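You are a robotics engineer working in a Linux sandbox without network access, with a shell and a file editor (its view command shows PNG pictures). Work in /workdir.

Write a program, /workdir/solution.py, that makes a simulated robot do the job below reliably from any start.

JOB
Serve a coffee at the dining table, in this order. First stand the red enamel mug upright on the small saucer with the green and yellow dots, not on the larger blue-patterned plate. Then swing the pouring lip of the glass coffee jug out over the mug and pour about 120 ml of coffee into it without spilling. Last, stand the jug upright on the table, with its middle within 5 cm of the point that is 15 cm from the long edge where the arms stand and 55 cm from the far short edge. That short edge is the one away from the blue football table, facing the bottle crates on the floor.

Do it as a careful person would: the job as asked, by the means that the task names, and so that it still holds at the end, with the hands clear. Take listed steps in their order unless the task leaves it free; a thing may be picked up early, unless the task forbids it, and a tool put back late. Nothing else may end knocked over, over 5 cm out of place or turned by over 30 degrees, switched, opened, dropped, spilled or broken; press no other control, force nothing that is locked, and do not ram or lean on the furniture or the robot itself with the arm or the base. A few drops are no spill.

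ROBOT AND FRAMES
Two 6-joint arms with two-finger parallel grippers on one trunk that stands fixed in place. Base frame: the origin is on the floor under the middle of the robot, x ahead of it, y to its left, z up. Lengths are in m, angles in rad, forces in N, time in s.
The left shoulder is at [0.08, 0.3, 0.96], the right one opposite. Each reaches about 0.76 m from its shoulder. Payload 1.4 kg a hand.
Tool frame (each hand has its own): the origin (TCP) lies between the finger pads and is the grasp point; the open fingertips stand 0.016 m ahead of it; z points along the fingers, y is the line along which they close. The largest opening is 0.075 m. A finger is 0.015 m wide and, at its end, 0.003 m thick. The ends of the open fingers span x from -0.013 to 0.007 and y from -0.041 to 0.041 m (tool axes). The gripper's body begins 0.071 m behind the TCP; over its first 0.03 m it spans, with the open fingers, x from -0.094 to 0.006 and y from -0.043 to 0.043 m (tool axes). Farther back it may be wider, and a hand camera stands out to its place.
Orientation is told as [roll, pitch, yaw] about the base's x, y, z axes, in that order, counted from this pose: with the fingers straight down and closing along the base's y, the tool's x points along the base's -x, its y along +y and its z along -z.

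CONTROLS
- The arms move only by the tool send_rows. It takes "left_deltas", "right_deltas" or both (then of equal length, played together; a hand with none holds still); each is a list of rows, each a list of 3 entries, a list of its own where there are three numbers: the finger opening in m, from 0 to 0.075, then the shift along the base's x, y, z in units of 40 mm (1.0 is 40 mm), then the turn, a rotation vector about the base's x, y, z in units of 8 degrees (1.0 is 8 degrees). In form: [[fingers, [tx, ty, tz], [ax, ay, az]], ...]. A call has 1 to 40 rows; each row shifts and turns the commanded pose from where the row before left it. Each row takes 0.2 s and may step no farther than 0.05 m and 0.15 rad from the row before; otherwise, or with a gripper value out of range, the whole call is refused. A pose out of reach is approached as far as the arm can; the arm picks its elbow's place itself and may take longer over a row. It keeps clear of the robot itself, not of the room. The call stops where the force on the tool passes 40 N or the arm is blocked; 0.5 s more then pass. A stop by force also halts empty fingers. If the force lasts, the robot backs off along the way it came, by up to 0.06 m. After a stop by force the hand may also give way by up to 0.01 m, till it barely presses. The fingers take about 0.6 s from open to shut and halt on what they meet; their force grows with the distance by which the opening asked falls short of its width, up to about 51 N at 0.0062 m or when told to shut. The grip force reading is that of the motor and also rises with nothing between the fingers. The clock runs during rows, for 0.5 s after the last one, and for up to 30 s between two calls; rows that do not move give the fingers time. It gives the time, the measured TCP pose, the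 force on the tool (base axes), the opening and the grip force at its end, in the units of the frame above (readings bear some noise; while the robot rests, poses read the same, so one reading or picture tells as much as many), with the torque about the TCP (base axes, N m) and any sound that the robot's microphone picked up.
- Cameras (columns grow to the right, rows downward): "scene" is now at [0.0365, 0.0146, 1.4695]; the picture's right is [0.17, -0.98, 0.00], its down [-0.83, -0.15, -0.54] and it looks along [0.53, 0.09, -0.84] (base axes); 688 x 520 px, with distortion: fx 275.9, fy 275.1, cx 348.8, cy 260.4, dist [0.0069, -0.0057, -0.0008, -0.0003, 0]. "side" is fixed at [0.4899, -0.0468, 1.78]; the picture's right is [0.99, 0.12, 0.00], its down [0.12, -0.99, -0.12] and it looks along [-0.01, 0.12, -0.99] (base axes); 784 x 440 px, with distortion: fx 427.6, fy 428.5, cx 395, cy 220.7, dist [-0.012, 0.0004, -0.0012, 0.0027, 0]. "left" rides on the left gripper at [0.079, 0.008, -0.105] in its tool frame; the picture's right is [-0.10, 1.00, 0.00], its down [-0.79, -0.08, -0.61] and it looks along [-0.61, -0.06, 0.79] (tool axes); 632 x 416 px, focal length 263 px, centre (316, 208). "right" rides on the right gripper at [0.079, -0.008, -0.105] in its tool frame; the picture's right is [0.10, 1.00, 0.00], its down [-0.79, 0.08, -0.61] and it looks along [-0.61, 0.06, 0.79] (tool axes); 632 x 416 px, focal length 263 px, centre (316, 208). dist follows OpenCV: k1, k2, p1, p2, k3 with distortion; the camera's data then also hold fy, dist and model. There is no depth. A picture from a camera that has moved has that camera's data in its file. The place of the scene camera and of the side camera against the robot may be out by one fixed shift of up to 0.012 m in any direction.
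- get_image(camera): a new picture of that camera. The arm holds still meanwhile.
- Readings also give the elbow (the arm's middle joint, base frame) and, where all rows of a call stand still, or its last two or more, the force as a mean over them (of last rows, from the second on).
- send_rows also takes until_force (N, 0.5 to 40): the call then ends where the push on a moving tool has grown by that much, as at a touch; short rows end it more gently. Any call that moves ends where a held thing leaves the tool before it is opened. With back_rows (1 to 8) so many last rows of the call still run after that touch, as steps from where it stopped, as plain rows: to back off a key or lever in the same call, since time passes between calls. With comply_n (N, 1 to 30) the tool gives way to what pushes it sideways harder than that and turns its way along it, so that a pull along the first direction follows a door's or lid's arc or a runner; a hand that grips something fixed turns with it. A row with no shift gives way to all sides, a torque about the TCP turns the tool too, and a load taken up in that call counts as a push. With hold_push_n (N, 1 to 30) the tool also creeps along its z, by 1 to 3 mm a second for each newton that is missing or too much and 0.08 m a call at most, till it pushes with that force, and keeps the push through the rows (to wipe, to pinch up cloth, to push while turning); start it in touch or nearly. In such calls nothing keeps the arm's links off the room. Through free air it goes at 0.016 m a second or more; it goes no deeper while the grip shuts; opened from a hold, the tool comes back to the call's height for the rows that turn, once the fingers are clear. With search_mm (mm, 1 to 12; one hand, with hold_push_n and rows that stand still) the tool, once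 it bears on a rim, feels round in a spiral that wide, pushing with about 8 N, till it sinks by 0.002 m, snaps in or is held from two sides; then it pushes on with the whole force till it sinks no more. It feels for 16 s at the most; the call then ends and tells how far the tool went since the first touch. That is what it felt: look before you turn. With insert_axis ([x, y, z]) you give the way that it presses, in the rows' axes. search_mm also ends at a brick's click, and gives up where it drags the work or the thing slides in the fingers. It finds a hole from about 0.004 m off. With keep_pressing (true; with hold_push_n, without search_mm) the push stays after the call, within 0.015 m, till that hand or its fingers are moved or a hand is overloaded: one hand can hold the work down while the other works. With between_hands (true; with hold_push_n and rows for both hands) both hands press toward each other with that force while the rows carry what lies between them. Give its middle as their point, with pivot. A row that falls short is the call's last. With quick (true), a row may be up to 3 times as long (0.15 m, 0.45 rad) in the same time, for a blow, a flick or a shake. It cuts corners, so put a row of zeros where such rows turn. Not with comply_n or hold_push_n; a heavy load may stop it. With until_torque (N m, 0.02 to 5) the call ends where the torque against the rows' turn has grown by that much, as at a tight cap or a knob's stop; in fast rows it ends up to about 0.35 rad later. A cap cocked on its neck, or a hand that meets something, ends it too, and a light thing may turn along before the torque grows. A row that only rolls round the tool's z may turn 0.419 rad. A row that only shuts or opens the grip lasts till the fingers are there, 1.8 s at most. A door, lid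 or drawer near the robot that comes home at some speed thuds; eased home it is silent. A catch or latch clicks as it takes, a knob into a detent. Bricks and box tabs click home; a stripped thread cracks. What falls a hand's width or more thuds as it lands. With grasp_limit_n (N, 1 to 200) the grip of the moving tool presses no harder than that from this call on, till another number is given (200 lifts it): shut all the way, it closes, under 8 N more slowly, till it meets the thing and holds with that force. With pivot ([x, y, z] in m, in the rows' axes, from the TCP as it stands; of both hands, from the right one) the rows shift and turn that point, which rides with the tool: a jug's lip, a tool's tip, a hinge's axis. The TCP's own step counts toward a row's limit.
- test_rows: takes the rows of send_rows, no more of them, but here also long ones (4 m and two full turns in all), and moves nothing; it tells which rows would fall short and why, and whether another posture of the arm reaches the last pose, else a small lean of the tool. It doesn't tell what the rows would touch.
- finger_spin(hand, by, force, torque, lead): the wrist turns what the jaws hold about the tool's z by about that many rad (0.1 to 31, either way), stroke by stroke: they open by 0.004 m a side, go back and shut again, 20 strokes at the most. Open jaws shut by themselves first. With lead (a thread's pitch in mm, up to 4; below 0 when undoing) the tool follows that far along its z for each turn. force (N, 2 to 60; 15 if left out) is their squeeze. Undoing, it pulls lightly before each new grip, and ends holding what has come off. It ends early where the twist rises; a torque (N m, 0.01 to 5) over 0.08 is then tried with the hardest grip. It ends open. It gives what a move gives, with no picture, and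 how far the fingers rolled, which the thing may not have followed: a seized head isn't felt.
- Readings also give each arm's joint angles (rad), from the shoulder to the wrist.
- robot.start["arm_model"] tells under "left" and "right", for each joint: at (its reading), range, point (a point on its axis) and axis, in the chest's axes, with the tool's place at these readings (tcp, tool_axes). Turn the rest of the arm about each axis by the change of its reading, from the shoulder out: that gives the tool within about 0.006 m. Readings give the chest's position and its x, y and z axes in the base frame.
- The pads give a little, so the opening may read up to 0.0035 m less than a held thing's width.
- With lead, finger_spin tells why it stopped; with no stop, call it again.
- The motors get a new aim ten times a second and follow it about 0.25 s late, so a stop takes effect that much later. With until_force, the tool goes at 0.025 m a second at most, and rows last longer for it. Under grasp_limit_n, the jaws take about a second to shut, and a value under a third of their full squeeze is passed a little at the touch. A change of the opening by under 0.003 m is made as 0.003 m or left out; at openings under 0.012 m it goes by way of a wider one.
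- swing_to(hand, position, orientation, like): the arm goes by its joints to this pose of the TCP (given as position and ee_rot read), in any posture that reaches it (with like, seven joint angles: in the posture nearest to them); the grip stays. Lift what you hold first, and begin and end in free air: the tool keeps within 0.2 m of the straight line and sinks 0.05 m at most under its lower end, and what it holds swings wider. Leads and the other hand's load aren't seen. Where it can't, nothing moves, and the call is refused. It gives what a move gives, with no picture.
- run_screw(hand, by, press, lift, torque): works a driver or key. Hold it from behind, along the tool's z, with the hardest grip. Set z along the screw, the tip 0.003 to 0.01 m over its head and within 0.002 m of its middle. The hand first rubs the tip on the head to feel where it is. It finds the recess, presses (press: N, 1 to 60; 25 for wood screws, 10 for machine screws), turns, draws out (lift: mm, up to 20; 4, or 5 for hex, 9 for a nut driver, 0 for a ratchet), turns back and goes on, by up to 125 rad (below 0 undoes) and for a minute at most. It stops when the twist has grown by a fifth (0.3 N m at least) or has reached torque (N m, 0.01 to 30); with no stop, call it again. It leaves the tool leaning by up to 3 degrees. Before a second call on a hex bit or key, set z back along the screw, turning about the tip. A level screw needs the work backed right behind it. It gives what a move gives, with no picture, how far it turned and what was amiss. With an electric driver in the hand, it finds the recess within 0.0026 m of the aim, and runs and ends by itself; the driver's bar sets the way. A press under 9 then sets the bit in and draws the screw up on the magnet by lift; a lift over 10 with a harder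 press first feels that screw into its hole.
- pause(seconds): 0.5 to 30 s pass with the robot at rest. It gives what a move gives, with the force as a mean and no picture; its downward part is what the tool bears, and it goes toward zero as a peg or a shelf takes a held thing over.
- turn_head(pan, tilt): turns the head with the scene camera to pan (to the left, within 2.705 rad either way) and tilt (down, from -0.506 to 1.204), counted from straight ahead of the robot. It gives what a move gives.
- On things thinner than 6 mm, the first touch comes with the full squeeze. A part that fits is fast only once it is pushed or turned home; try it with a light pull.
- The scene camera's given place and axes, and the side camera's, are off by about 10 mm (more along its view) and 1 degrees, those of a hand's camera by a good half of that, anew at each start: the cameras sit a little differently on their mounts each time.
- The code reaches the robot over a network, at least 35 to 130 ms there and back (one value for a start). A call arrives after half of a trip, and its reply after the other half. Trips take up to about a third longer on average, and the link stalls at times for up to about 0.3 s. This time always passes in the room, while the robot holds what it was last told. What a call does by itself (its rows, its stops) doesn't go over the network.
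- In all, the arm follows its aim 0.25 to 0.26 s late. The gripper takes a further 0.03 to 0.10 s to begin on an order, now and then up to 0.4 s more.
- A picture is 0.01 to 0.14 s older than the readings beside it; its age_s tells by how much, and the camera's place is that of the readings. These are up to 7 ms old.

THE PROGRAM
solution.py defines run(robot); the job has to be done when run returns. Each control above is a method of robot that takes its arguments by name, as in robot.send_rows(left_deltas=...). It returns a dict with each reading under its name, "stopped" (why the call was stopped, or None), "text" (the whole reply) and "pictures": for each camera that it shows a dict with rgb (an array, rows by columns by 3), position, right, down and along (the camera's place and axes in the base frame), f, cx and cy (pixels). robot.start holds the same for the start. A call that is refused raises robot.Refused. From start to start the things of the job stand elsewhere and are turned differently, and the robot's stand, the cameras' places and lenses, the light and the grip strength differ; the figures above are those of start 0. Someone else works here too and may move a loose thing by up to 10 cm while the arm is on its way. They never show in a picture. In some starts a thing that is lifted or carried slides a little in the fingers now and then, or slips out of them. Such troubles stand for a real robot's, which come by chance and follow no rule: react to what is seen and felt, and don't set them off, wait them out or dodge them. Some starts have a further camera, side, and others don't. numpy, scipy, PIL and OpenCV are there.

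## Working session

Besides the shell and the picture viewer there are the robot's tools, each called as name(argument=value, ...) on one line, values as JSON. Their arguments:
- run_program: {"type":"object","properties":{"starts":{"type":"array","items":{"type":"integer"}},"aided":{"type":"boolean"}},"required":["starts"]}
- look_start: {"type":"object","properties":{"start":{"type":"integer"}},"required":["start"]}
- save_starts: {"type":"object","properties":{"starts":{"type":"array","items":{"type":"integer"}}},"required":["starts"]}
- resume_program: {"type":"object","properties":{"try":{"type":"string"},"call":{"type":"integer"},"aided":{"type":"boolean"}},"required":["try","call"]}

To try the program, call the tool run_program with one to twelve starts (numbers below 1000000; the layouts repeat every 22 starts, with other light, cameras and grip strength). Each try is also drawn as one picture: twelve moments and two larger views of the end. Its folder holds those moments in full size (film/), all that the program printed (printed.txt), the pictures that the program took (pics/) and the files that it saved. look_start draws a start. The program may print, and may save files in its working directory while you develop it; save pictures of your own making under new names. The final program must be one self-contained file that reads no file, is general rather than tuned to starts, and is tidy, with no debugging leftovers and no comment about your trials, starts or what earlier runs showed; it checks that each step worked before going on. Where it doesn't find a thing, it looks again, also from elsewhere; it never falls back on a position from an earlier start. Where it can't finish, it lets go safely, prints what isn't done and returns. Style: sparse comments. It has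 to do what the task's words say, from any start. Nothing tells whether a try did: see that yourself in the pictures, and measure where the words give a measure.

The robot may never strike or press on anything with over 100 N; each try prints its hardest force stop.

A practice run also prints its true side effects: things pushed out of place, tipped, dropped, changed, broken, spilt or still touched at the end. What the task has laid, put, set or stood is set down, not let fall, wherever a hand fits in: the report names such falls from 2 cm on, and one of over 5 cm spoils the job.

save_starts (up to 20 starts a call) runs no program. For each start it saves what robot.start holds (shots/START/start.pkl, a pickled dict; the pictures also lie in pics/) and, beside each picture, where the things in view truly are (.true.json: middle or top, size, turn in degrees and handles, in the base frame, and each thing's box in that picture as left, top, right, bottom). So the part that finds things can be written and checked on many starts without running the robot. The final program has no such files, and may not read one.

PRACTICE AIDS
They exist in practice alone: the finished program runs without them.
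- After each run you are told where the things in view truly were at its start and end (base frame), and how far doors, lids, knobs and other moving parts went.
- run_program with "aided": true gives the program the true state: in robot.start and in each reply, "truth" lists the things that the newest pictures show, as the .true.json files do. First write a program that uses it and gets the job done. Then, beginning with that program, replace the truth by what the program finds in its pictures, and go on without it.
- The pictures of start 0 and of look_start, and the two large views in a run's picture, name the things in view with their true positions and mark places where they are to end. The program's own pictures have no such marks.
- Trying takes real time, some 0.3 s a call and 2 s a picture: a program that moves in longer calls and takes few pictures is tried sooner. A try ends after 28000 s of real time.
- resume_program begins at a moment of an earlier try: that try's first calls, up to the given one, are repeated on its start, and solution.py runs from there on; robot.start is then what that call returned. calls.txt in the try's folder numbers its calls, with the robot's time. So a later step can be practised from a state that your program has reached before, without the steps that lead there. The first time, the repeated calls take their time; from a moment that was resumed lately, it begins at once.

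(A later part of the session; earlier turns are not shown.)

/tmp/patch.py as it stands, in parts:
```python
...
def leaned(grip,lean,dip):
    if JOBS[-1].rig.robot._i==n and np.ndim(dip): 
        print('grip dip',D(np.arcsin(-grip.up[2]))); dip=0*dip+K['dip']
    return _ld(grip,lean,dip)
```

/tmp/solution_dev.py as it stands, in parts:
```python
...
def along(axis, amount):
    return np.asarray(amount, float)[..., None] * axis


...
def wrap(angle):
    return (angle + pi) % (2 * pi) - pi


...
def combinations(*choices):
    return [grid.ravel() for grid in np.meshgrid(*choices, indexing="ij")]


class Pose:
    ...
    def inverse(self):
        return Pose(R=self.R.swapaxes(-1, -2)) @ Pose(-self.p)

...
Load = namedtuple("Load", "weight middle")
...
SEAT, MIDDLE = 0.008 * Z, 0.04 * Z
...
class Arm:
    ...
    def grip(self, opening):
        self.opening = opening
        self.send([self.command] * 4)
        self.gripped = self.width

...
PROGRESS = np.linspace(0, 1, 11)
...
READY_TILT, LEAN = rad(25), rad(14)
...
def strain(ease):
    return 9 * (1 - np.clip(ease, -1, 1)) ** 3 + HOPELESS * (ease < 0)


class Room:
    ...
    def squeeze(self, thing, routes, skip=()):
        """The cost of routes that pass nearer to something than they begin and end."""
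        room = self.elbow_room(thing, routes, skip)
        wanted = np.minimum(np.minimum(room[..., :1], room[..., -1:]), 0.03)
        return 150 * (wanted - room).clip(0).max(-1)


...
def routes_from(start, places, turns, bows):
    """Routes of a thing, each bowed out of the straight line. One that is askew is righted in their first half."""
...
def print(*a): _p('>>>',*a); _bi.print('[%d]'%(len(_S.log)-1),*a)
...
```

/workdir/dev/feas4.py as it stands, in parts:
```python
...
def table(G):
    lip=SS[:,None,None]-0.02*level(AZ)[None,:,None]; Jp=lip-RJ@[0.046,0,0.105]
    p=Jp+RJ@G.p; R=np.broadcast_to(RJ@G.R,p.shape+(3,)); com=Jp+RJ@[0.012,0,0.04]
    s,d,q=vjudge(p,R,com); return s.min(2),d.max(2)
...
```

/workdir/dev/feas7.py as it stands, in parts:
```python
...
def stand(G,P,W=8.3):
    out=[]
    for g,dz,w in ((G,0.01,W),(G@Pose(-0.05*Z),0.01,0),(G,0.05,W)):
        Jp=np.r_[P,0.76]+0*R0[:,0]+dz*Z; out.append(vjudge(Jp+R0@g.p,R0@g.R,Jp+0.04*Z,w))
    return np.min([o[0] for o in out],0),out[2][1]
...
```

```bash
cd /workdir && cp -r src old/src10 && cp solution.py old/solution_090.py && grep -n "def tipped" -A8 solution.py; grep -n "def strain" -A6 solution.py; grep -n "def ease" -A22 solution.py; grep -n "def check_hold" -A16 solution.py; grep -n "def slack" -A22 solution.py; grep -n "def handle_grip" -A12 solution.py; cat dev/t_job.py; cat dev/variant.py
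```

```text
1114:def tipped(angle):
1115-    """The jug tipped forward over the lower finger."""
1116-    return Pose().turned(turn(Y, angle), FULCRUM)
1117-
1118-
1119-def pouring(rim, azimuth, tilt):
1120-    """The jug's pose with its lip over the mug, as low as its belly allows."""
1121-    height = np.interp(tilt, rad([25, 40, 48, 55, 65, 75]), [0.125, 0.078, 0.063, 0.055, 0.046, 0.041])
1122-    return Pose(rim + along(Z, height) - 0.008 * level(azimuth), turn(Z, azimuth) @ turn(Y, tilt)) @ Pose(-JUG_LIP)
926:def strain(ease):
927-    return 9 * (1 - np.clip(ease, -1, 1)) ** 3 + HOPELESS * (ease < 0)
928-
929-
930-class Room:
931-    """The space left by the table, the job's things, the arms, and all else on the table that is not wood.
932-
748:def eased(knots, speed, spin, most):
749-    """Poses 0.2 s apart along straight legs, easing in and out; speed in m/s, spin in rad/s."""
750-    legs = [step(a, b) for a, b in zip(knots, knots[1:])]
751-    times = np.cumsum([0] + [max(norm(shift) / speed, norm(twist) / spin, 1e-3) for shift, twist in legs])
752-    ramp = min(3, int(times[-1] / 0.4))
753-    count = min(int(np.ceil(times[-1] / 0.2)) + ramp, most)
754-    pace = np.minimum(np.minimum(np.arange(1, count + 1), np.arange(count, 0, -1)), ramp + 1)
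755-    path = []
756-    for t in times[-1] * np.cumsum(pace) / pace.sum():
757-        i = min(np.searchsorted(times, t), len(legs)) - 1
758-        part = (t - times[i]) / (times[i + 1] - times[i])
759-        path.append(stepped(knots[i], part * legs[i][0], part * legs[i][1]))
760-    return path
761-
762-
763-class Arm:
764-    """One arm. It keeps track of the commanded pose, which leads the measured one under a load."""
765-
766-    def __init__(self, rig, hand):
767-        self.rig, self.hand = rig, hand
768-        self.opening, self.gripped, self.load = OPEN, OPEN, NO_LOAD
769-        self.command = self.aim = self.pose
770-        self.twist, self.offset = Pose(), 0 * Z
--
977:    def ease(self, arm, poses, skip=(), load=NO_LOAD):
978-        reach = slack(arm.hand, arm.own(poses), load)
979-        return np.minimum(reach / 0.2, self.arm_clearance(arm, poses, skip) / 0.03).clip(max=1) * arm.trust(poses)
980-
981-    def elbow_room(self, thing, poses, skip=()):
982-        """How far a thing stays from all others and from the table's edges."""
983-        inside = (TABLE_HALF - abs(self.table.inverse(poses.p)[..., :2])).min(-1) - 0.04
984-        return np.minimum(self.clearance(poses.place(thing.balls), (thing, *skip)), inside)
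985-
986-    def squeeze(self, thing, routes, skip=()):
987-        """The cost of routes that pass nearer to something than they begin and end."""
988-        room = self.elbow_room(thing, routes, skip)
989-        wanted = np.minimum(np.minimum(room[..., :1], room[..., -1:]), 0.03)
990-        return 150 * (wanted - room).clip(0).max(-1)
991-
992-
993-def backed_off(grip, distance=STAND_OFF):
994-    """On the way to a grip, along the middle line of the wedge-shaped fingers."""
995-    return grip @ Pose([-min(0.36 * distance, 0.018), 0, -distance])
996-
997-
998-def relief(arm, poses, pivot, axes):
999-    """The least turn about a pivot, round one of these axes, that keeps all the poses off the arm's limits."""
803:    def check_hold(self):
804-        if abs(self.width - self.gripped) > 0.0035:
805-            raise Slip(f"the load has slipped in the {self.hand} hand")
806-
807-    def trust(self, poses):
808-        """Less than 1 where the fingers would point as they did when something went wrong."""
809-        return np.prod([1 - 0.5 * soft(norm(poses.up - way), 0.5, 0.1) for way in self.failures], 0)
810-
811-    def send(self, commands):
812-        """Play commanded poses, one a row."""
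813-        rows = []
814-        for command in commands:
815-            shift, twist = step(self.command, command)
816-            parts = int(max(norm(shift) / 0.049, norm(twist) / 0.148)) + 1
817-            rows += [[self.opening, (shift / parts / 0.04).tolist(), (twist / parts / rad(8)).tolist()]] * parts
818-            self.command = command
819-        for i in range(0, len(rows), 40):
218:def slack(hand, pose, load=NO_LOAD):
219-    """How far the arm stays from its joint limits and its full stretch; below 0 is out of reach."""
220-    angles, spare = joints_for(hand, pose)
221-    least = np.minimum(np.minimum(angles - JOINT_LOW, JOINT_HIGH - angles).min(-1), 6 * spare)
222-    return np.minimum(least, slack(hand, braced(hand, pose, load))) if load.weight else least
223-
224-# ---------------------------------------------------------------- pictures and outlines
225-
226-class View:
227-    """A picture with its camera's pose; `covered` marks what the camera's own hand hides."""
228-
229-    def __init__(self, picture):
230-        self.focal = np.array([picture["f"], picture.get("fy", picture["f"])])
231-        self.centre = np.array([picture["cx"], picture["cy"]])
232-        rgb = np.ascontiguousarray(picture["rgb"])
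233-        if picture.get("dist") is not None:
234-            lens = np.array([[self.focal[0], 0, self.centre[0]], [0, self.focal[1], self.centre[1]], Z])
235-            rgb = cv2.undistort(rgb, lens, np.asarray(picture["dist"], float))
236-        self.rgb = cv2.GaussianBlur(rgb.astype(np.float32), (0, 0), 0.6)
237-        axes = np.array([picture["right"], picture["down"], picture["along"]]).T
238-        self.pose = Pose(picture["position"], turn(turn_vector(axes)))
239-        self.covered = np.ones(rgb.shape[:2], np.uint8)
240-        self.covered[3:-3, 3:-3] = 0
1108:def handle_grip(hand, dip):
1109-    """Fingers above and below the whole of the handle's top bar, from the side that faces the robot."""
1110-    axes = turn(X, dip) @ pointing(-pi / 2, 0, -pi / 2) @ turn(Y, rad(-27))
1111-    return as_right(hand, Pose([-0.0845, 0, ROD_Z], axes) @ Pose(-BY_HANDLE.hinge))
1112-
1113-
1114-def tipped(angle):
1115-    """The jug tipped forward over the lower finger."""
1116-    return Pose().turned(turn(Y, angle), FULCRUM)
1117-
1118-
1119-def pouring(rim, azimuth, tilt):
1120-    """The jug's pose with its lip over the mug, as low as its belly allows."""
exec(open('dev/t_plan.py').read().split("if __name__")[0]); exec(open('src/f_job.py').read())
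LAY=json.load(open('dev/layouts.json'))
def D(x): return int(round(np.degrees(x)))
def PS(p): return '(%.2f %.2f %d)'%(*p.p[:2],D(p.yaw))
for r in sorted(glob.glob('runs/006_*'))+['runs/005_start0']:
    if len(sys.argv)>1 and r.split('start')[1] not in sys.argv[1:]: continue
    rig,room,things,v=setup(r); job=Job(Fake(rig.state)); job.rig=rig; job.room=room; job.table=room.table; job.things=job.mug,job.saucer,job.jug=things; job.strokes=0
    print('==',r[14:],'mug',PS(job.mug.pose),'sau',PS(job.saucer.pose),'jug',PS(job.jug.pose))
    def shift(thing,s,onto=False):
        print('  shift',thing.name,s.arm.hand,'cost %.1f'%s.cost,'dip',D(np.arcsin(-s.grip.up[2])),'head',D(heading((thing.pose@s.grip).up)),'->',PS(s.route[-1]),s.whole,'%.1fs'%(time.time()-t0)); thing.pose=s.route[-1]
    job.shift=shift
    class Done(Exception): pass
    def take(arm,thing,hold,grip,route): return rocked(room,arm,thing,hold,grip,route)
    def carry(arm,thing,held,route,land):
        print('  carry',arm.hand,'from',PS(route[0]),'%.2f'%(route[0].p[2]-.76),'to',PS(route[-1]),'slack %.2f'%min(slack(arm.hand,p@held) for p in route),'%.1fs'%(time.time()-t0)); job.landed=route[-1]; arm.load=NO_LOAD if land else Load(8.2,held.inverse(MIDDLE))
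    def pour(arm,held,az):
        plan=Pour(0,arm,held,az); rim=job.mug.pose(MUG_TOP*Z); ready=pouring(rim,az,READY_TILT); w,c=watch_pour(room,plan.arm,job.jug,rim,plan.grip,plan.azimuth); cam=w(rig.other(plan.arm).mount.p)-rim
        print('  pour',plan.arm.hand,'cost %.1f'%plan.cost,'az',D(plan.azimuth),'dip',D(np.arcsin(-plan.grip.up[2])),'watch %.1f'%c,'at',D(heading(cam)),'el',D(np.arcsin(cam[2]/norm(cam))),'d %.2f'%norm(cam),'shown',[round(float(L.shows(L.project(w.inverse(j(ring(0.055,0.1,24))))).mean()),2) for L in [rig.other(arm).lens] for j in pour_poses(rim,az)[1:3]],round(float(rig.other(arm).lens.shows(rig.other(arm).lens.project(w.inverse(rim+ring(0.05,0,24)))).mean()),2)); job.served=True; plan.arm.aim=ready@held
    job.take=take; job.carry=carry; job.pour=pour; job.in_hand=lambda a,h:h; job.travel=lambda *a:0; Arm.width=0.015; job.let_go=lambda a:0
    for a in rig.arms: a.gripped=1; a.move=lambda *x,**k:0
    try:
      for w in (job.place_mug,job.serve,job.place_jug):
        for _ in range(7):
            t0=time.time()
            job.landed=None; done=w()
            if job.landed: job.jug.pose=job.landed
            if done: break
    except Trouble as e: print('  TROUBLE',e)
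# variant.py run call "patch": rows of the carry after that call, under patched code
import sys,os; os.environ['OLD']=sys.argv[1]
exec(open('dev/off.py').read())
n=int(sys.argv[2]); 
_call=Rig.call
def call(s,c,**k):
    if s.robot._i==n: pickle.dump(k,open('dev/rows.pkl','wb')); print(len(list(k.values())[0]),'rows')
    return _call(s,c,**k)
Rig.call=call
_pc=plan_carry; K={}
def plan_carry(room,arm,jug,grip,stand,over,lean=LEAN):
    return _pc(room,arm,jug,grip,stand,over,K.get('lean',lean) if room.rig.robot._i==n else lean)
exec(sys.argv[3])
job_at(sys.argv[1],n)
```

```bash
cd /workdir && cat > /tmp/lean.py <<'EOF'
src=open('dev/t_job.py').read()
head,rest=src.split('\n',1)
exec(head)
STAT=[]
def plan_carry(room, arm, jug, grip, stand, over, lean=LEAN):
    rise, bow, hop, dip, more = combinations((0.04, 0.08, 0.12), (0, -0.05, 0.05), (0, 0.04), rad([0, 3, 6, 9]), rad([0,3,6,9]))
    bows = along(room.table.R[:, 0], bow) + along(Z, hop)
    routes = routes_from(stand, over.p, wrap(over.yaw - stand.yaw) + 0 * bow, bows)[:, [0, *range(len(PROGRESS))]]
    heights = np.c_[0.03 + 0 * rise, np.outer(rise, 1 - PROGRESS)]
    routes = (routes + along(Z, heights)) @ leaned(grip, lean+more, dip)[:, None]
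    ease = room.ease(arm, routes @ grip, [jug], Load(jug.weight, grip.inverse(MIDDLE))).min(1)
    cost = strain(ease) + room.squeeze(jug, routes[:, 1:]) + 6 * (rise + abs(bow) + hop) + 12 * dip
    i0=np.where(more==0,cost,99).argmin(); i=(cost-10*more).argmin()
    if sys._getframe(1).f_code.co_name=='serve': print('    now dip %d ease %.2f | new more %d dip %d ease %.2f'%(np.degrees(dip[i0])+.5,ease[i0],np.degrees(more[i])+.5,np.degrees(dip[i])+.5,ease[i]))
    return routes[i], cost.min()
exec(rest)
EOF
time python /tmp/lean.py 2>&1 | grep -E "==|now dip|TROUBLE|Error" | awk '/==/{if(l)print h,l; h=$2; l=""} /now dip/{l=$0} /TROUBLE|Error/{print} END{print h,l}'
```

```text
10     now dip 0 ease 0.78 | new more 9 dip 3 ease 0.67
11     now dip 0 ease 0.73 | new more 9 dip 3 ease 0.90
13     now dip 0 ease 1.00 | new more 9 dip 3 ease 0.90
17     now dip 0 ease 1.00 | new more 9 dip 3 ease 0.86
19     now dip 0 ease 0.80 | new more 9 dip 6 ease 0.87
2     now dip 0 ease 0.85 | new more 9 dip 3 ease 0.67
20     now dip 0 ease 0.79 | new more 6 dip 3 ease 0.87
3     now dip 3 ease 1.00 | new more 9 dip 6 ease 0.77
4     now dip 0 ease 0.84 | new more 6 dip 3 ease 0.93
5     now dip 0 ease 0.75 | new more 9 dip 3 ease 0.77
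6     now dip 0 ease 0.79 | new more 9 dip 6 ease 1.00
9     now dip 0 ease 1.00 | new more 9 dip 0 ease 0.77
0     now dip 0 ease 1.00 | new more 9 dip 3 ease 0.83
real	1m3.413s
user	0m58.999s
sys	0m4.725s
```

```bash
cd /workdir && cat runs/089_start149/solution.py; cat runs/089_start149/printed.txt; cat dev/off.py; grep -n "" runs/076_start160/trace.txt | sed -n 1,200p | cut -c1-170 | grep -n -i -B6 -A3 "slip" | head -50
```

```text
import pickle
def run(robot):
    k=pickle.load(open('/workdir/dev/rows.pkl','rb')); h=list(k)[0][:-7]
    r=robot.send_rows(**k); p=robot.get_image(camera=h); pickle.dump([0,('pic',dict(p))],open('log.pkl','wb'))
    print(r[h+'_width'],[(t['centre'],t['yaw'],t['tilt']) for t in r.get('truth',[]) if t['name']=='coffee jug'],r['stopped'])
0.0157 [([0.493, -0.137, 0.941], -42.0, 73)] None
# offline replay: job_at(run, n) runs the current sources on the log and stops before call n+1
import sys,pickle,glob,time,builtins
import os
_s=open(os.environ['OLD']+'/solution.py').read().split('import pickle as _pk')[0] if os.environ.get('OLD') else ''.join(open(f).read() for f in sorted(glob.glob('src/[a-f]_*.py')))
exec(_s)
np.set_printoptions(precision=3,suppress=True,linewidth=200)
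class Stop(BaseException): pass
class Log:
    class Refused(Exception): pass
    def __init__(s,run,n): s._log=pickle.load(open(run+'/log.pkl','rb')); s._n=n; s._i=0; s.start=s._log[0][1]
    def __getattr__(s,name):
        def g(**k):
            s._i+=1
            if s._i>s._n or s._i>=len(s._log): raise Stop
            while s._log[s._i][0]=='pic' and (name!='get_image' or s._log[s._i][1]['args']!=k): s._i+=1
            kind,d=s._log[s._i]
            assert kind==('pic' if name=='get_image' else name),(s._i,kind,name)
            return {x:y for x,y in d.items() if x!='args'}
        return g
JOBS=[]
_init=Job.__init__
def _i2(s,r): _init(s,r); JOBS.append(s)
Job.__init__=_i2
def job_at(r,n):
    try: run(Log(r,n))
    except Stop: pass
    return JOBS[-1]
def D(x): return np.round(np.degrees(x)).astype(int)
def PS(p): return '(%.3f %.3f %.3f y%d)'%(*p.p,D(p.yaw))
```

```bash
cd /workdir && cat > /tmp/patch.py <<'EOF'
def _pc(room, arm, jug, grip, stand, over, lean=LEAN):
    rise, bow, hop, dip, more = combinations((0.04, 0.08, 0.12), (0, -0.05, 0.05), (0, 0.04), rad([0, 3, 6, 9]), rad([0,3,6,9]) if room.rig.robot._i==n else [0])
    bows = along(room.table.R[:, 0], bow) + along(Z, hop)
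    routes = routes_from(stand, over.p, wrap(over.yaw - stand.yaw) + 0 * bow, bows)[:, [0, *range(len(PROGRESS))]]
    heights = np.c_[0.03 + 0 * rise, np.outer(rise, 1 - PROGRESS)]
    routes = (routes + along(Z, heights)) @ leaned(grip, lean+more, dip)[:, None]
    ease = room.ease(arm, routes @ grip, [jug], Load(jug.weight, grip.inverse(MIDDLE))).min(1)
    cost = strain(ease) + room.squeeze(jug, routes[:, 1:]) + 6 * (rise + abs(bow) + hop) + 12 * dip
    i0=np.where(more==0,cost,99).argmin(); i=(cost-10*more).argmin()
    if room.rig.robot._i==n: print('    now dip %d ease %.2f | new more %d dip %d ease %.2f'%(np.degrees(dip[i0])+.5,ease[i0],np.degrees(more[i])+.5,np.degrees(dip[i])+.5,ease[i]))
    return routes[i], cost.min()
EOF
python dev/variant.py runs/075_start149 96 "exec(open('/tmp/patch.py').read())" && cp runs/089_start149/solution.py solution.py; sed -n 1,400p runs/076_start160/trace.txt | cut -c1-150 | tail -42 | head -30
```

```text
the mug is not where it was expected
the right arm stopped: stopped in row 18 (right hand): the held thing left the tool; the commanded pose is now the measured one
    now dip 0 ease 1.00 | new more 6 dip 0 ease 0.61
34 rows
[37 64s]   see mug q0.65 [ 3 -6  1] y0 t1.3
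[37 64s]   see saucer q0.77 [  0 -16   5] y1 t0.4 [ 1  6 32]
[40 68s]   see mug q0.59 [ 1  2 -1] y0 t0.4
[40 68s]   see saucer q0.79 [0 0 0] y0 t0.3 [1 1 9]
[47 84s] survey mug(0.517 0.086 0.768 y-24 t0) saucer(0.520 0.093 0.760 y-24 t0) jug(0.530 -0.198 0.760 y-126 t0) goal [ 0.569 -0.261] depth 43.9
[47 84s] plan right cost 2.9 az 69 dip 7
[47 84s] shift jug right cost 4.2 dip 48 head 69 -> (0.562 -0.079 0.760 y120 t0) True
[49 94s]   see jug q0.70 [ 9 -8 -3] y2 t1.1
[53 99s]   see jug q0.70 [1 1 1] y0 t1.0
[56 102s]   see jug q0.61 [0 1 0] y0 t1.0
[60 106s]   see jug q0.56 [0 0 0] y-1 t1.3
[62 108s]   see jug q0.64 [ 0 -5  1] y3 t0.8
[62 108s] took jug right w 0.0079 off [-3 -3 -4] [ 0. -1. -3.] offset [ 10 -11  -2]
[65 122s] carried right w 0.04 err [-1 -1 -9] [-0.  2.  0.] gap 9 F [0.4, 0.3, -1.0]
[67 126s] survey mug(0.517 0.086 0.768 y-24 t0) saucer(0.520 0.093 0.760 y-24 t0) jug(0.559 -0.090 0.760 y129 t0) goal [ 0.569 -0.261] depth 42.8
[67 126s] plan right cost 2.5 az 66 dip 7
[69 136s]   see jug q0.60 [12 -2 -5] y-1 t1.2
[69 136s] rocked -2
[73 141s]   see jug q0.54 [-1  0  1] y1 t1.4
[75 143s]   see jug q0.57 [0 0 2] y0 t2.7
[77 145s]   see jug q0.54 [ 2  1 -1] y0 t0.8
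[79 148s]   see jug q0.46 [ 1 -1  1] y2 t2.3
[79 148s] took jug right w 0.0151 off [1 3 0] [-1. -2. -1.] offset [13 -2 -2]
[80 154s] carried right w 0.0166 err [ 2 -1 28] [ 6. -4. -0.] gap 36 F [-3.1, -3.7, -4.0]
[83 161s]   see mug q0.51 [ -7 -28  -7] y0 t4.5
[83 161s]   ml 26.8
[83 161s]   see saucer q0.38 [11  3 -1] y0 t2.0 [-18 -32  -6]
[83 161s]   see FAIL jug q0.20
[88 186s] carried right w 0.0475 err [ 5 15 39] [ -1. -11.   3.] gap 42 F [3.4, 4.9, 2.9]
[88 186s] >>> the jug is not where it was expected
```

resume_program(try="075_start149", call=96, aided=true)

```text
start 149: the program ran to its end; ended at 174 s after 2 calls; force stops 0; side effects: coffee maker jug is still touched; picture: runs/091_start149/film.png
truly, at the start (base frame, m): enamel mug middle [0.6, 0.158, 0.799], turned -132.0 degrees; painted saucer middle [0.527, -0.032, 0.772], turned -119.0 degrees; coffee jug middle [0.501, -0.272, 0.812], turned 103.0 degrees; dining table top [0.85, -0.2, 0.76], turned 0.0 degrees; blue-rimmed glass middle [0.675, 0.42, 0.818], turned 10.0 degrees; four-six domino middle [0.573, -0.575, 0.765], turned 146.0 degrees; six-six domino middle [0.652, -0.564, 0.765], turned -169.0 degrees; green chilli sauce bottle middle [0.747, 0.13, 0.837], turned -90.0 degrees; palm basket middle [0.747, -0.1, 0.796], turned 0.0 degrees; tostada middle [0.747, -0.1, 0.783], turned 180.0 degrees; tostada middle [0.747, -0.1, 0.779], turned 0.0 degrees; tostada middle [0.747, -0.1, 0.775], turned 36.0 degrees; tostada middle [0.747, -0.1, 0.771], turned -144.0 degrees; blank-one domino middle [0.578, -0.656, 0.765], turned -111.0 degrees; blank-two domino middle [0.735, -0.568, 0.765], turned 143.0 degrees
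truly, at the end (base frame, m): enamel mug middle [0.505, -0.035, 0.807], turned -174.0 degrees; painted saucer middle [0.527, -0.032, 0.772], turned -119.0 degrees; coffee jug middle [0.498, -0.121, 0.943], turned -44.0 degrees; dining table top [0.85, -0.2, 0.76], turned 0.0 degrees; palm basket middle [0.747, -0.1, 0.796], turned 0.0 degrees; tostada middle [0.747, -0.1, 0.783], turned 180.0 degrees; tostada middle [0.747, -0.1, 0.779], turned 0.0 degrees; tostada middle [0.747, -0.1, 0.775], turned 36.0 degrees; tostada middle [0.747, -0.1, 0.771], turned -144.0 degrees; green chilli sauce bottle middle [0.747, 0.13, 0.837], turned -90.0 degrees
0.0281 [([0.498, -0.121, 0.943], -44.0, 37)] None
```

```bash
cd /workdir && ./mk && cmp solution.py runs/090_start169/solution.py && echo identical && grep -n "open(\|pickle\|truth\|import " solution.py; grep -n "#" solution.py | cut -c1-140
```

```text
identical
6:from collections import namedtuple
8:import cv2
9:import numpy as np
10:from numpy import cos, pi, radians as rad, sin
11:from scipy.ndimage import binary_opening, distance_transform_edt, map_coordinates
12:from scipy.spatial.transform import Rotation
27:# ---------------------------------------------------------------- geometry
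137:# ---------------------------------------------------------------- the arms' reach, bulk and sag
148:# Place along the links (0 shoulder, 1 elbow, 2 and 3 wrist joints) and radius.
224:# ---------------------------------------------------------------- pictures and outlines
272:# An outline is an array of samples: point, tangent, inward direction, and the colour
273:# weights under which the inside is the brighter side.
412:# ---------------------------------------------------------------- the hand in its own camera
452:# ---------------------------------------------------------------- the things
453:# Each has its origin under its middle. The mug's handle points along x, the jug's along -x.
515:# Likenesses take the logarithms of red, green and blue, less those of the table's wood.
677:# How far to search in pixels and in yaw, the shift and turn to expect, and how often to shake a poor fit loose.
738:# ---------------------------------------------------------------- the robot
909:# ---------------------------------------------------------------- planning
910:# An ease is 1 well within reach and clear of everything, and below 0 where a pose cannot be had.
920:# The opening to come with, the widths of a sound grip, the line in the tool frame that it may rock about, and its dips.
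1222:# ---------------------------------------------------------------- the job
1270:    # ------------------------------------------------------------ looking
1328:    # ------------------------------------------------------------ moving and gripping
1402:    # ------------------------------------------------------------ the mug
1445:    # ------------------------------------------------------------ the coffee
1544:        # Of a jug that has tipped in the fingers, the table rights the last few degrees.
1578:    # ------------------------------------------------------------ the whole
```

run_program(starts=[4004,15205,26406,37607,48808,160009,271210,382411,493612,604813,716014,927215], aided=false)

```text
start 4004: the program ran to its end; ended at 303 s after 146 calls; force stops 0; side effects: none; picture: runs/092_start4004/film.png
truly, at the start (base frame, m): enamel mug middle [0.479, 0.267, 0.799], turned -42.0 degrees; painted saucer middle [0.509, 0.034, 0.772], turned -30.0 degrees; coffee jug middle [0.663, -0.167, 0.812], turned -56.0 degrees; dining table top [0.813, 0.177, 0.76], turned 45.0 degrees; green chilli sauce bottle middle [0.558, 0.388, 0.837], turned -45.0 degrees; citronella candle middle [0.495, 0.495, 0.802], turned 45.0 degrees; blue-rimmed glass middle [0.251, 0.491, 0.818], turned 55.0 degrees; palm basket middle [0.721, 0.226, 0.796], turned 45.0 degrees; tostada middle [0.721, 0.225, 0.783], turned -135.0 degrees; tostada middle [0.72, 0.225, 0.779], turned 45.0 degrees; tostada middle [0.72, 0.226, 0.771], turned -99.0 degrees
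truly, at the end (base frame, m): enamel mug middle [0.522, 0.036, 0.807], turned 35.0 degrees; painted saucer middle [0.509, 0.034, 0.772], turned -30.0 degrees; coffee jug middle [0.732, -0.153, 0.812], turned -33.0 degrees; dining table top [0.813, 0.177, 0.76], turned 45.0 degrees; blue-rimmed glass middle [0.251, 0.491, 0.818], turned 55.0 degrees; citronella candle middle [0.495, 0.495, 0.802], turned 45.0 degrees; green chilli sauce bottle middle [0.558, 0.388, 0.837], turned -45.0 degrees; blue-rimmed glass middle [0.499, 0.739, 0.818], turned -136.0 degrees
the mug has been moved
the load has slipped in the right hand
the load has slipped in the right hand

start 15205: the program ran to its end; ended at 235 s after 119 calls; force stops 0; side effects: none; picture: runs/092_start15205/film.png
truly, at the start (base frame, m): enamel mug middle [0.653, 0.267, 0.799], turned 140.0 degrees; painted saucer middle [0.543, -0.04, 0.772], turned 166.0 degrees; coffee jug middle [0.5, -0.261, 0.812], turned -151.0 degrees; dining table top [0.85, -0.15, 0.76], turned 0.0 degrees; four-six domino middle [0.573, -0.525, 0.765], turned 146.0 degrees; blue-rimmed glass middle [0.675, 0.47, 0.818], turned 10.0 degrees; six-six domino middle [0.652, -0.514, 0.765], turned -169.0 degrees; blank-one domino middle [0.578, -0.606, 0.765], turned -111.0 degrees; one-three domino middle [0.66, -0.598, 0.765], turned 95.0 degrees; blank-two domino middle [0.735, -0.518, 0.765], turned 143.0 degrees; one-two domino middle [0.586, -0.686, 0.765], turned 72.0 degrees
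truly, at the end (base frame, m): enamel mug middle [0.52, -0.045, 0.807], turned 175.0 degrees; painted saucer middle [0.543, -0.04, 0.772], turned 167.0 degrees; coffee jug middle [0.569, -0.324, 0.812], turned -81.0 degrees; dining table top [0.85, -0.15, 0.76], turned 0.0 degrees; four-six domino middle [0.573, -0.525, 0.765], turned 146.0 degrees; blank-one domino middle [0.578, -0.606, 0.765], turned -111.0 degrees

start 26406: the program ran to its end; ended at 238 s after 120 calls; force stops 0; side effects: none; picture: runs/092_start26406/film.png
truly, at the start (base frame, m): enamel mug middle [0.62, 0.31, 0.799], turned 22.0 degrees; painted saucer middle [0.525, 0.087, 0.772], turned 150.0 degrees; coffee jug middle [0.556, -0.18, 0.812], turned 146.0 degrees; dining table top [0.85, -0.1, 0.76], turned 0.0 degrees; four-six domino middle [0.573, -0.475, 0.765], turned 146.0 degrees; six-six domino middle [0.652, -0.464, 0.765], turned -169.0 degrees; blank-one domino middle [0.578, -0.556, 0.765], turned -111.0 degrees; blue-rimmed glass middle [0.675, 0.52, 0.818], turned 10.0 degrees; one-three domino middle [0.66, -0.548, 0.765], turned 95.0 degrees; blank-two domino middle [0.735, -0.468, 0.765], turned 143.0 degrees; one-two domino middle [0.586, -0.636, 0.765], turned 72.0 degrees; three-four domino middle [0.736, -0.55, 0.765], turned 100.0 degrees; two-five domino middle [0.663, -0.633, 0.765], turned 116.0 degrees
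truly, at the end (base frame, m): enamel mug middle [0.535, 0.083, 0.807], turned 11.0 degrees; painted saucer middle [0.525, 0.087, 0.772], turned 150.0 degrees; coffee jug middle [0.586, -0.275, 0.812], turned 19.0 degrees; dining table top [0.85, -0.1, 0.76], turned 0.0 degrees; four-six domino middle [0.573, -0.475, 0.765], turned 146.0 degrees; blank-one domino middle [0.578, -0.556, 0.765], turned -111.0 degrees
the load has slipped in the right hand

start 37607: the program ran to its end; ended at 197 s after 93 calls; force stops 0; side effects: none; picture: runs/092_start37607/film.png
truly, at the start (base frame, m): enamel mug middle [0.576, 0.41, 0.799], turned 51.0 degrees; painted saucer middle [0.564, 0.112, 0.772], turned 138.0 degrees; coffee jug middle [0.668, -0.151, 0.812], turned 46.0 degrees; dining table top [0.9, 0.05, 0.76], turned 0.0 degrees; four-six domino middle [0.623, -0.325, 0.765], turned 146.0 degrees; blank-one domino middle [0.628, -0.406, 0.765], turned -111.0 degrees; one-two domino middle [0.636, -0.486, 0.765], turned 72.0 degrees; six-six domino middle [0.702, -0.314, 0.765], turned -169.0 degrees; one-three domino middle [0.71, -0.398, 0.765], turned 95.0 degrees; two-six domino middle [0.625, -0.568, 0.765], turned 58.0 degrees; two-five domino middle [0.713, -0.483, 0.765], turned 116.0 degrees; blank-two domino middle [0.785, -0.318, 0.765], turned 143.0 degrees; three-four domino middle [0.786, -0.4, 0.765], turned 100.0 degrees; two-two domino middle [0.716, -0.577, 0.765], turned -17.0 degrees; blank-three domino middle [0.785, -0.477, 0.765], turned 155.0 degrees
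truly, at the end (base frame, m): enamel mug middle [0.576, 0.107, 0.807], turned 0.0 degrees; painted saucer middle [0.564, 0.112, 0.772], turned 137.0 degrees; coffee jug middle [0.617, -0.108, 0.812], turned -148.0 degrees; dining table top [0.9, 0.05, 0.76], turned 0.0 degrees

start 48808: the program ran to its end; ended at 224 s after 117 calls; force stops 0; side effects: none; picture: runs/092_start48808/film.png
truly, at the start (base frame, m): enamel mug middle [0.588, 0.334, 0.799], turned -110.0 degrees; painted saucer middle [0.555, 0.06, 0.772], turned -23.0 degrees; coffee jug middle [0.689, -0.202, 0.812], turned -91.0 degrees; dining table top [0.85, -0.15, 0.76], turned 0.0 degrees; four-six domino middle [0.573, -0.525, 0.765], turned 146.0 degrees; six-six domino middle [0.652, -0.514, 0.765], turned -169.0 degrees; blue-rimmed glass middle [0.675, 0.47, 0.818], turned 10.0 degrees; blank-one domino middle [0.578, -0.606, 0.765], turned -111.0 degrees; one-three domino middle [0.66, -0.598, 0.765], turned 95.0 degrees; blank-two domino middle [0.735, -0.518, 0.765], turned 143.0 degrees; one-two domino middle [0.586, -0.686, 0.765], turned 72.0 degrees
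truly, at the end (base frame, m): enamel mug middle [0.534, 0.056, 0.807], turned -174.0 degrees; painted saucer middle [0.555, 0.06, 0.772], turned -23.0 degrees; coffee jug middle [0.573, -0.325, 0.812], turned 14.0 degrees; dining table top [0.85, -0.15, 0.76], turned 0.0 degrees; four-six domino middle [0.573, -0.525, 0.765], turned 146.0 degrees; blank-one domino middle [0.578, -0.606, 0.765], turned -111.0 degrees

start 160009: the program ran to its end; ended at 201 s after 103 calls; force stops 0; side effects: none; picture: runs/092_start160009/film.png
truly, at the start (base frame, m): enamel mug middle [0.653, 0.267, 0.799], turned 140.0 degrees; painted saucer middle [0.543, -0.04, 0.772], turned 166.0 degrees; coffee jug middle [0.5, -0.261, 0.812], turned -151.0 degrees; dining table top [0.85, -0.15, 0.76], turned 0.0 degrees; four-six domino middle [0.573, -0.525, 0.765], turned 146.0 degrees; blue-rimmed glass middle [0.675, 0.47, 0.818], turned 10.0 degrees; six-six domino middle [0.652, -0.514, 0.765], turned -169.0 degrees; blank-one domino middle [0.578, -0.606, 0.765], turned -111.0 degrees; one-three domino middle [0.66, -0.598, 0.765], turned 95.0 degrees; blank-two domino middle [0.735, -0.518, 0.765], turned 143.0 degrees; one-two domino middle [0.586, -0.686, 0.765], turned 72.0 degrees
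truly, at the end (base frame, m): enamel mug middle [0.522, -0.044, 0.807], turned 162.0 degrees; painted saucer middle [0.543, -0.04, 0.772], turned 166.0 degrees; coffee jug middle [0.571, -0.326, 0.812], turned -81.0 degrees; dining table top [0.85, -0.15, 0.76], turned 0.0 degrees; four-six domino middle [0.573, -0.525, 0.765], turned 146.0 degrees; blank-one domino middle [0.578, -0.606, 0.765], turned -111.0 degrees

start 271210: the program ran to its end; ended at 374 s after 190 calls; force stops 0; side effects: plato was pushed out of place; picture: runs/092_start271210/film.png
truly, at the start (base frame, m): enamel mug middle [0.551, 0.201, 0.799], turned 127.0 degrees; painted saucer middle [0.559, -0.03, 0.772], turned 180.0 degrees; coffee jug middle [0.592, -0.32, 0.812], turned -178.0 degrees; dining table top [0.9, -0.15, 0.76], turned 0.0 degrees; four-six domino middle [0.623, -0.525, 0.765], turned 146.0 degrees; blue-rimmed glass middle [0.725, 0.47, 0.818], turned 10.0 degrees; six-six domino middle [0.702, -0.514, 0.765], turned -169.0 degrees; blank-one domino middle [0.628, -0.606, 0.765], turned -111.0 degrees; one-three domino middle [0.71, -0.598, 0.765], turned 95.0 degrees
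truly, at the end (base frame, m): enamel mug middle [0.552, -0.115, 0.807], turned 43.0 degrees; painted saucer middle [0.55, -0.125, 0.772], turned 176.0 degrees; coffee jug middle [0.64, -0.325, 0.812], turned 17.0 degrees; dining table top [0.9, -0.15, 0.76], turned 0.0 degrees
the left arm fell short with its load
the saucer has been moved

start 382411: the program ran to its end; ended at 219 s after 117 calls; force stops 0; side effects: none; picture: runs/092_start382411/film.png
truly, at the start (base frame, m): enamel mug middle [0.528, 0.284, 0.799], turned -92.0 degrees; painted saucer middle [0.553, 0.043, 0.772], turned -14.0 degrees; coffee jug middle [0.616, -0.261, 0.812], turned -128.0 degrees; dining table top [0.9, -0.15, 0.76], turned 0.0 degrees; four-six domino middle [0.623, -0.525, 0.765], turned 146.0 degrees; blue-rimmed glass middle [0.725, 0.47, 0.818], turned 10.0 degrees; six-six domino middle [0.702, -0.514, 0.765], turned -169.0 degrees; blank-one domino middle [0.628, -0.606, 0.765], turned -111.0 degrees; green chilli sauce bottle middle [0.781, 0.18, 0.837], turned -90.0 degrees; one-three domino middle [0.71, -0.598, 0.765], turned 95.0 degrees
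truly, at the end (base frame, m): enamel mug middle [0.536, 0.035, 0.807], turned -173.0 degrees; painted saucer middle [0.553, 0.043, 0.772], turned -14.0 degrees; coffee jug middle [0.629, -0.322, 0.812], turned 17.0 degrees; dining table top [0.9, -0.15, 0.76], turned 0.0 degrees

start 493612: the program ran to its end; ended at 252 s after 129 calls; force stops 0; side effects: none; picture: runs/092_start493612/film.png
truly, at the start (base frame, m): enamel mug middle [0.522, -0.006, 0.799], turned -1.0 degrees; painted saucer middle [0.486, -0.161, 0.772], turned 69.0 degrees; coffee jug middle [0.467, -0.447, 0.812], turned 173.0 degrees; dining table top [0.8, -0.2, 0.76], turned 0.0 degrees; blue-rimmed glass middle [0.625, 0.42, 0.818], turned 10.0 degrees; four-six domino middle [0.523, -0.575, 0.765], turned 146.0 degrees; six-six domino middle [0.602, -0.564, 0.765], turned -169.0 degrees; blank-one domino middle [0.528, -0.656, 0.765], turned -111.0 degrees; blank-two domino middle [0.685, -0.568, 0.765], turned 143.0 degrees; citronella candle middle [0.8, 0.25, 0.802], turned 0.0 degrees; palm basket middle [0.8, -0.239, 0.796], turned 0.0 degrees; tostada middle [0.8, -0.239, 0.783], turned -180.0 degrees; tostada middle [0.8, -0.239, 0.779], turned 0.0 degrees; one-three domino middle [0.61, -0.648, 0.765], turned 95.0 degrees; tostada middle [0.8, -0.239, 0.775], turned 36.0 degrees; tostada middle [0.8, -0.239, 0.771], turned -144.0 degrees
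truly, at the end (base frame, m): enamel mug middle [0.493, -0.163, 0.807], turned 6.0 degrees; painted saucer middle [0.486, -0.161, 0.772], turned 69.0 degrees; coffee jug middle [0.533, -0.383, 0.812], turned -1.0 degrees; dining table top [0.8, -0.2, 0.76], turned 0.0 degrees; four-six domino middle [0.523, -0.575, 0.765], turned 146.0 degrees; blank-one domino middle [0.528, -0.656, 0.765], turned -111.0 degrees
the mug is not where it was expected

start 604813: the program ran to its end; ended at 271 s after 131 calls; force stops 0; side effects: none; picture: runs/092_start604813/film.png
truly, at the start (base frame, m): enamel mug middle [0.478, 0.275, 0.799], turned -18.0 degrees; painted saucer middle [0.426, 0.092, 0.772], turned -125.0 degrees; coffee jug middle [0.622, -0.169, 0.812], turned 140.0 degrees; dining table top [0.742, 0.177, 0.76], turned 45.0 degrees; green chilli sauce bottle middle [0.558, 0.361, 0.837], turned -45.0 degrees; citronella candle middle [0.424, 0.495, 0.802], turned 45.0 degrees; blue-rimmed glass middle [0.18, 0.491, 0.818], turned 55.0 degrees; palm basket middle [0.721, 0.199, 0.796], turned 45.0 degrees; tostada middle [0.721, 0.198, 0.783], turned -135.0 degrees; tostada middle [0.72, 0.198, 0.779], turned 45.0 degrees; tostada middle [0.721, 0.199, 0.775], turned 81.0 degrees; tostada middle [0.72, 0.199, 0.771], turned -99.0 degrees; four-six domino middle [0.812, -0.284, 0.765], turned -169.0 degrees; painted plate middle [0.622, 0.651, 0.772], turned 120.0 degrees; blue-rimmed glass middle [0.428, 0.739, 0.818], turned -136.0 degrees
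truly, at the end (base frame, m): enamel mug middle [0.436, 0.096, 0.807], turned 34.0 degrees; painted saucer middle [0.426, 0.092, 0.772], turned -125.0 degrees; coffee jug middle [0.674, -0.146, 0.812], turned -18.0 degrees; dining table top [0.742, 0.177, 0.76], turned 45.0 degrees; blue-rimmed glass middle [0.18, 0.491, 0.818], turned 55.0 degrees; citronella candle middle [0.424, 0.495, 0.802], turned 45.0 degrees; blue-rimmed glass middle [0.428, 0.739, 0.818], turned -136.0 degrees; green chilli sauce bottle middle [0.558, 0.361, 0.837], turned -45.0 degrees
the right arm stopped: stopped in row 26 (right hand): the held thing left the tool; the commanded pose is now the measured one
the load has slipped in the right hand

start 716014: the program ran to its end; ended at 185 s after 96 calls; force stops 0; side effects: none; picture: runs/092_start716014/film.png
truly, at the start (base frame, m): enamel mug middle [0.516, 0.253, 0.799], turned -177.0 degrees; painted saucer middle [0.576, -0.089, 0.772], turned -133.0 degrees; coffee jug middle [0.666, -0.274, 0.812], turned -89.0 degrees; dining table top [0.85, -0.15, 0.76], turned 0.0 degrees; four-six domino middle [0.573, -0.525, 0.765], turned 146.0 degrees; blue-rimmed glass middle [0.675, 0.47, 0.818], turned 10.0 degrees; six-six domino middle [0.652, -0.514, 0.765], turned -169.0 degrees; blank-one domino middle [0.578, -0.606, 0.765], turned -111.0 degrees; one-three domino middle [0.66, -0.598, 0.765], turned 95.0 degrees; blank-two domino middle [0.735, -0.518, 0.765], turned 143.0 degrees; one-two domino middle [0.586, -0.686, 0.765], turned 72.0 degrees
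truly, at the end (base frame, m): enamel mug middle [0.558, -0.092, 0.807], turned 179.0 degrees; painted saucer middle [0.576, -0.089, 0.772], turned -133.0 degrees; coffee jug middle [0.582, -0.325, 0.812], turned 22.0 degrees; dining table top [0.85, -0.15, 0.76], turned 0.0 degrees; four-six domino middle [0.573, -0.525, 0.765], turned 146.0 degrees; blank-one domino middle [0.578, -0.606, 0.765], turned -111.0 degrees

start 927215: the program ran to its end; ended at 256 s after 129 calls; force stops 0; side effects: none; picture: runs/092_start927215/film.png
truly, at the start (base frame, m): enamel mug middle [0.653, 0.267, 0.799], turned 140.0 degrees; painted saucer middle [0.543, -0.04, 0.772], turned 166.0 degrees; coffee jug middle [0.5, -0.261, 0.812], turned -151.0 degrees; dining table top [0.85, -0.15, 0.76], turned 0.0 degrees; four-six domino middle [0.573, -0.525, 0.765], turned 146.0 degrees; blue-rimmed glass middle [0.675, 0.47, 0.818], turned 10.0 degrees; six-six domino middle [0.652, -0.514, 0.765], turned -169.0 degrees; blank-one domino middle [0.578, -0.606, 0.765], turned -111.0 degrees; one-three domino middle [0.66, -0.598, 0.765], turned 95.0 degrees; blank-two domino middle [0.735, -0.518, 0.765], turned 143.0 degrees; one-two domino middle [0.586, -0.686, 0.765], turned 72.0 degrees
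truly, at the end (base frame, m): enamel mug middle [0.526, -0.034, 0.807], turned 146.0 degrees; painted saucer middle [0.543, -0.04, 0.772], turned 166.0 degrees; coffee jug middle [0.573, -0.327, 0.812], turned -81.0 degrees; dining table top [0.85, -0.15, 0.76], turned 0.0 degrees; four-six domino middle [0.573, -0.525, 0.765], turned 146.0 degrees; blank-one domino middle [0.578, -0.606, 0.765], turned -111.0 degrees
the mug has been moved
```

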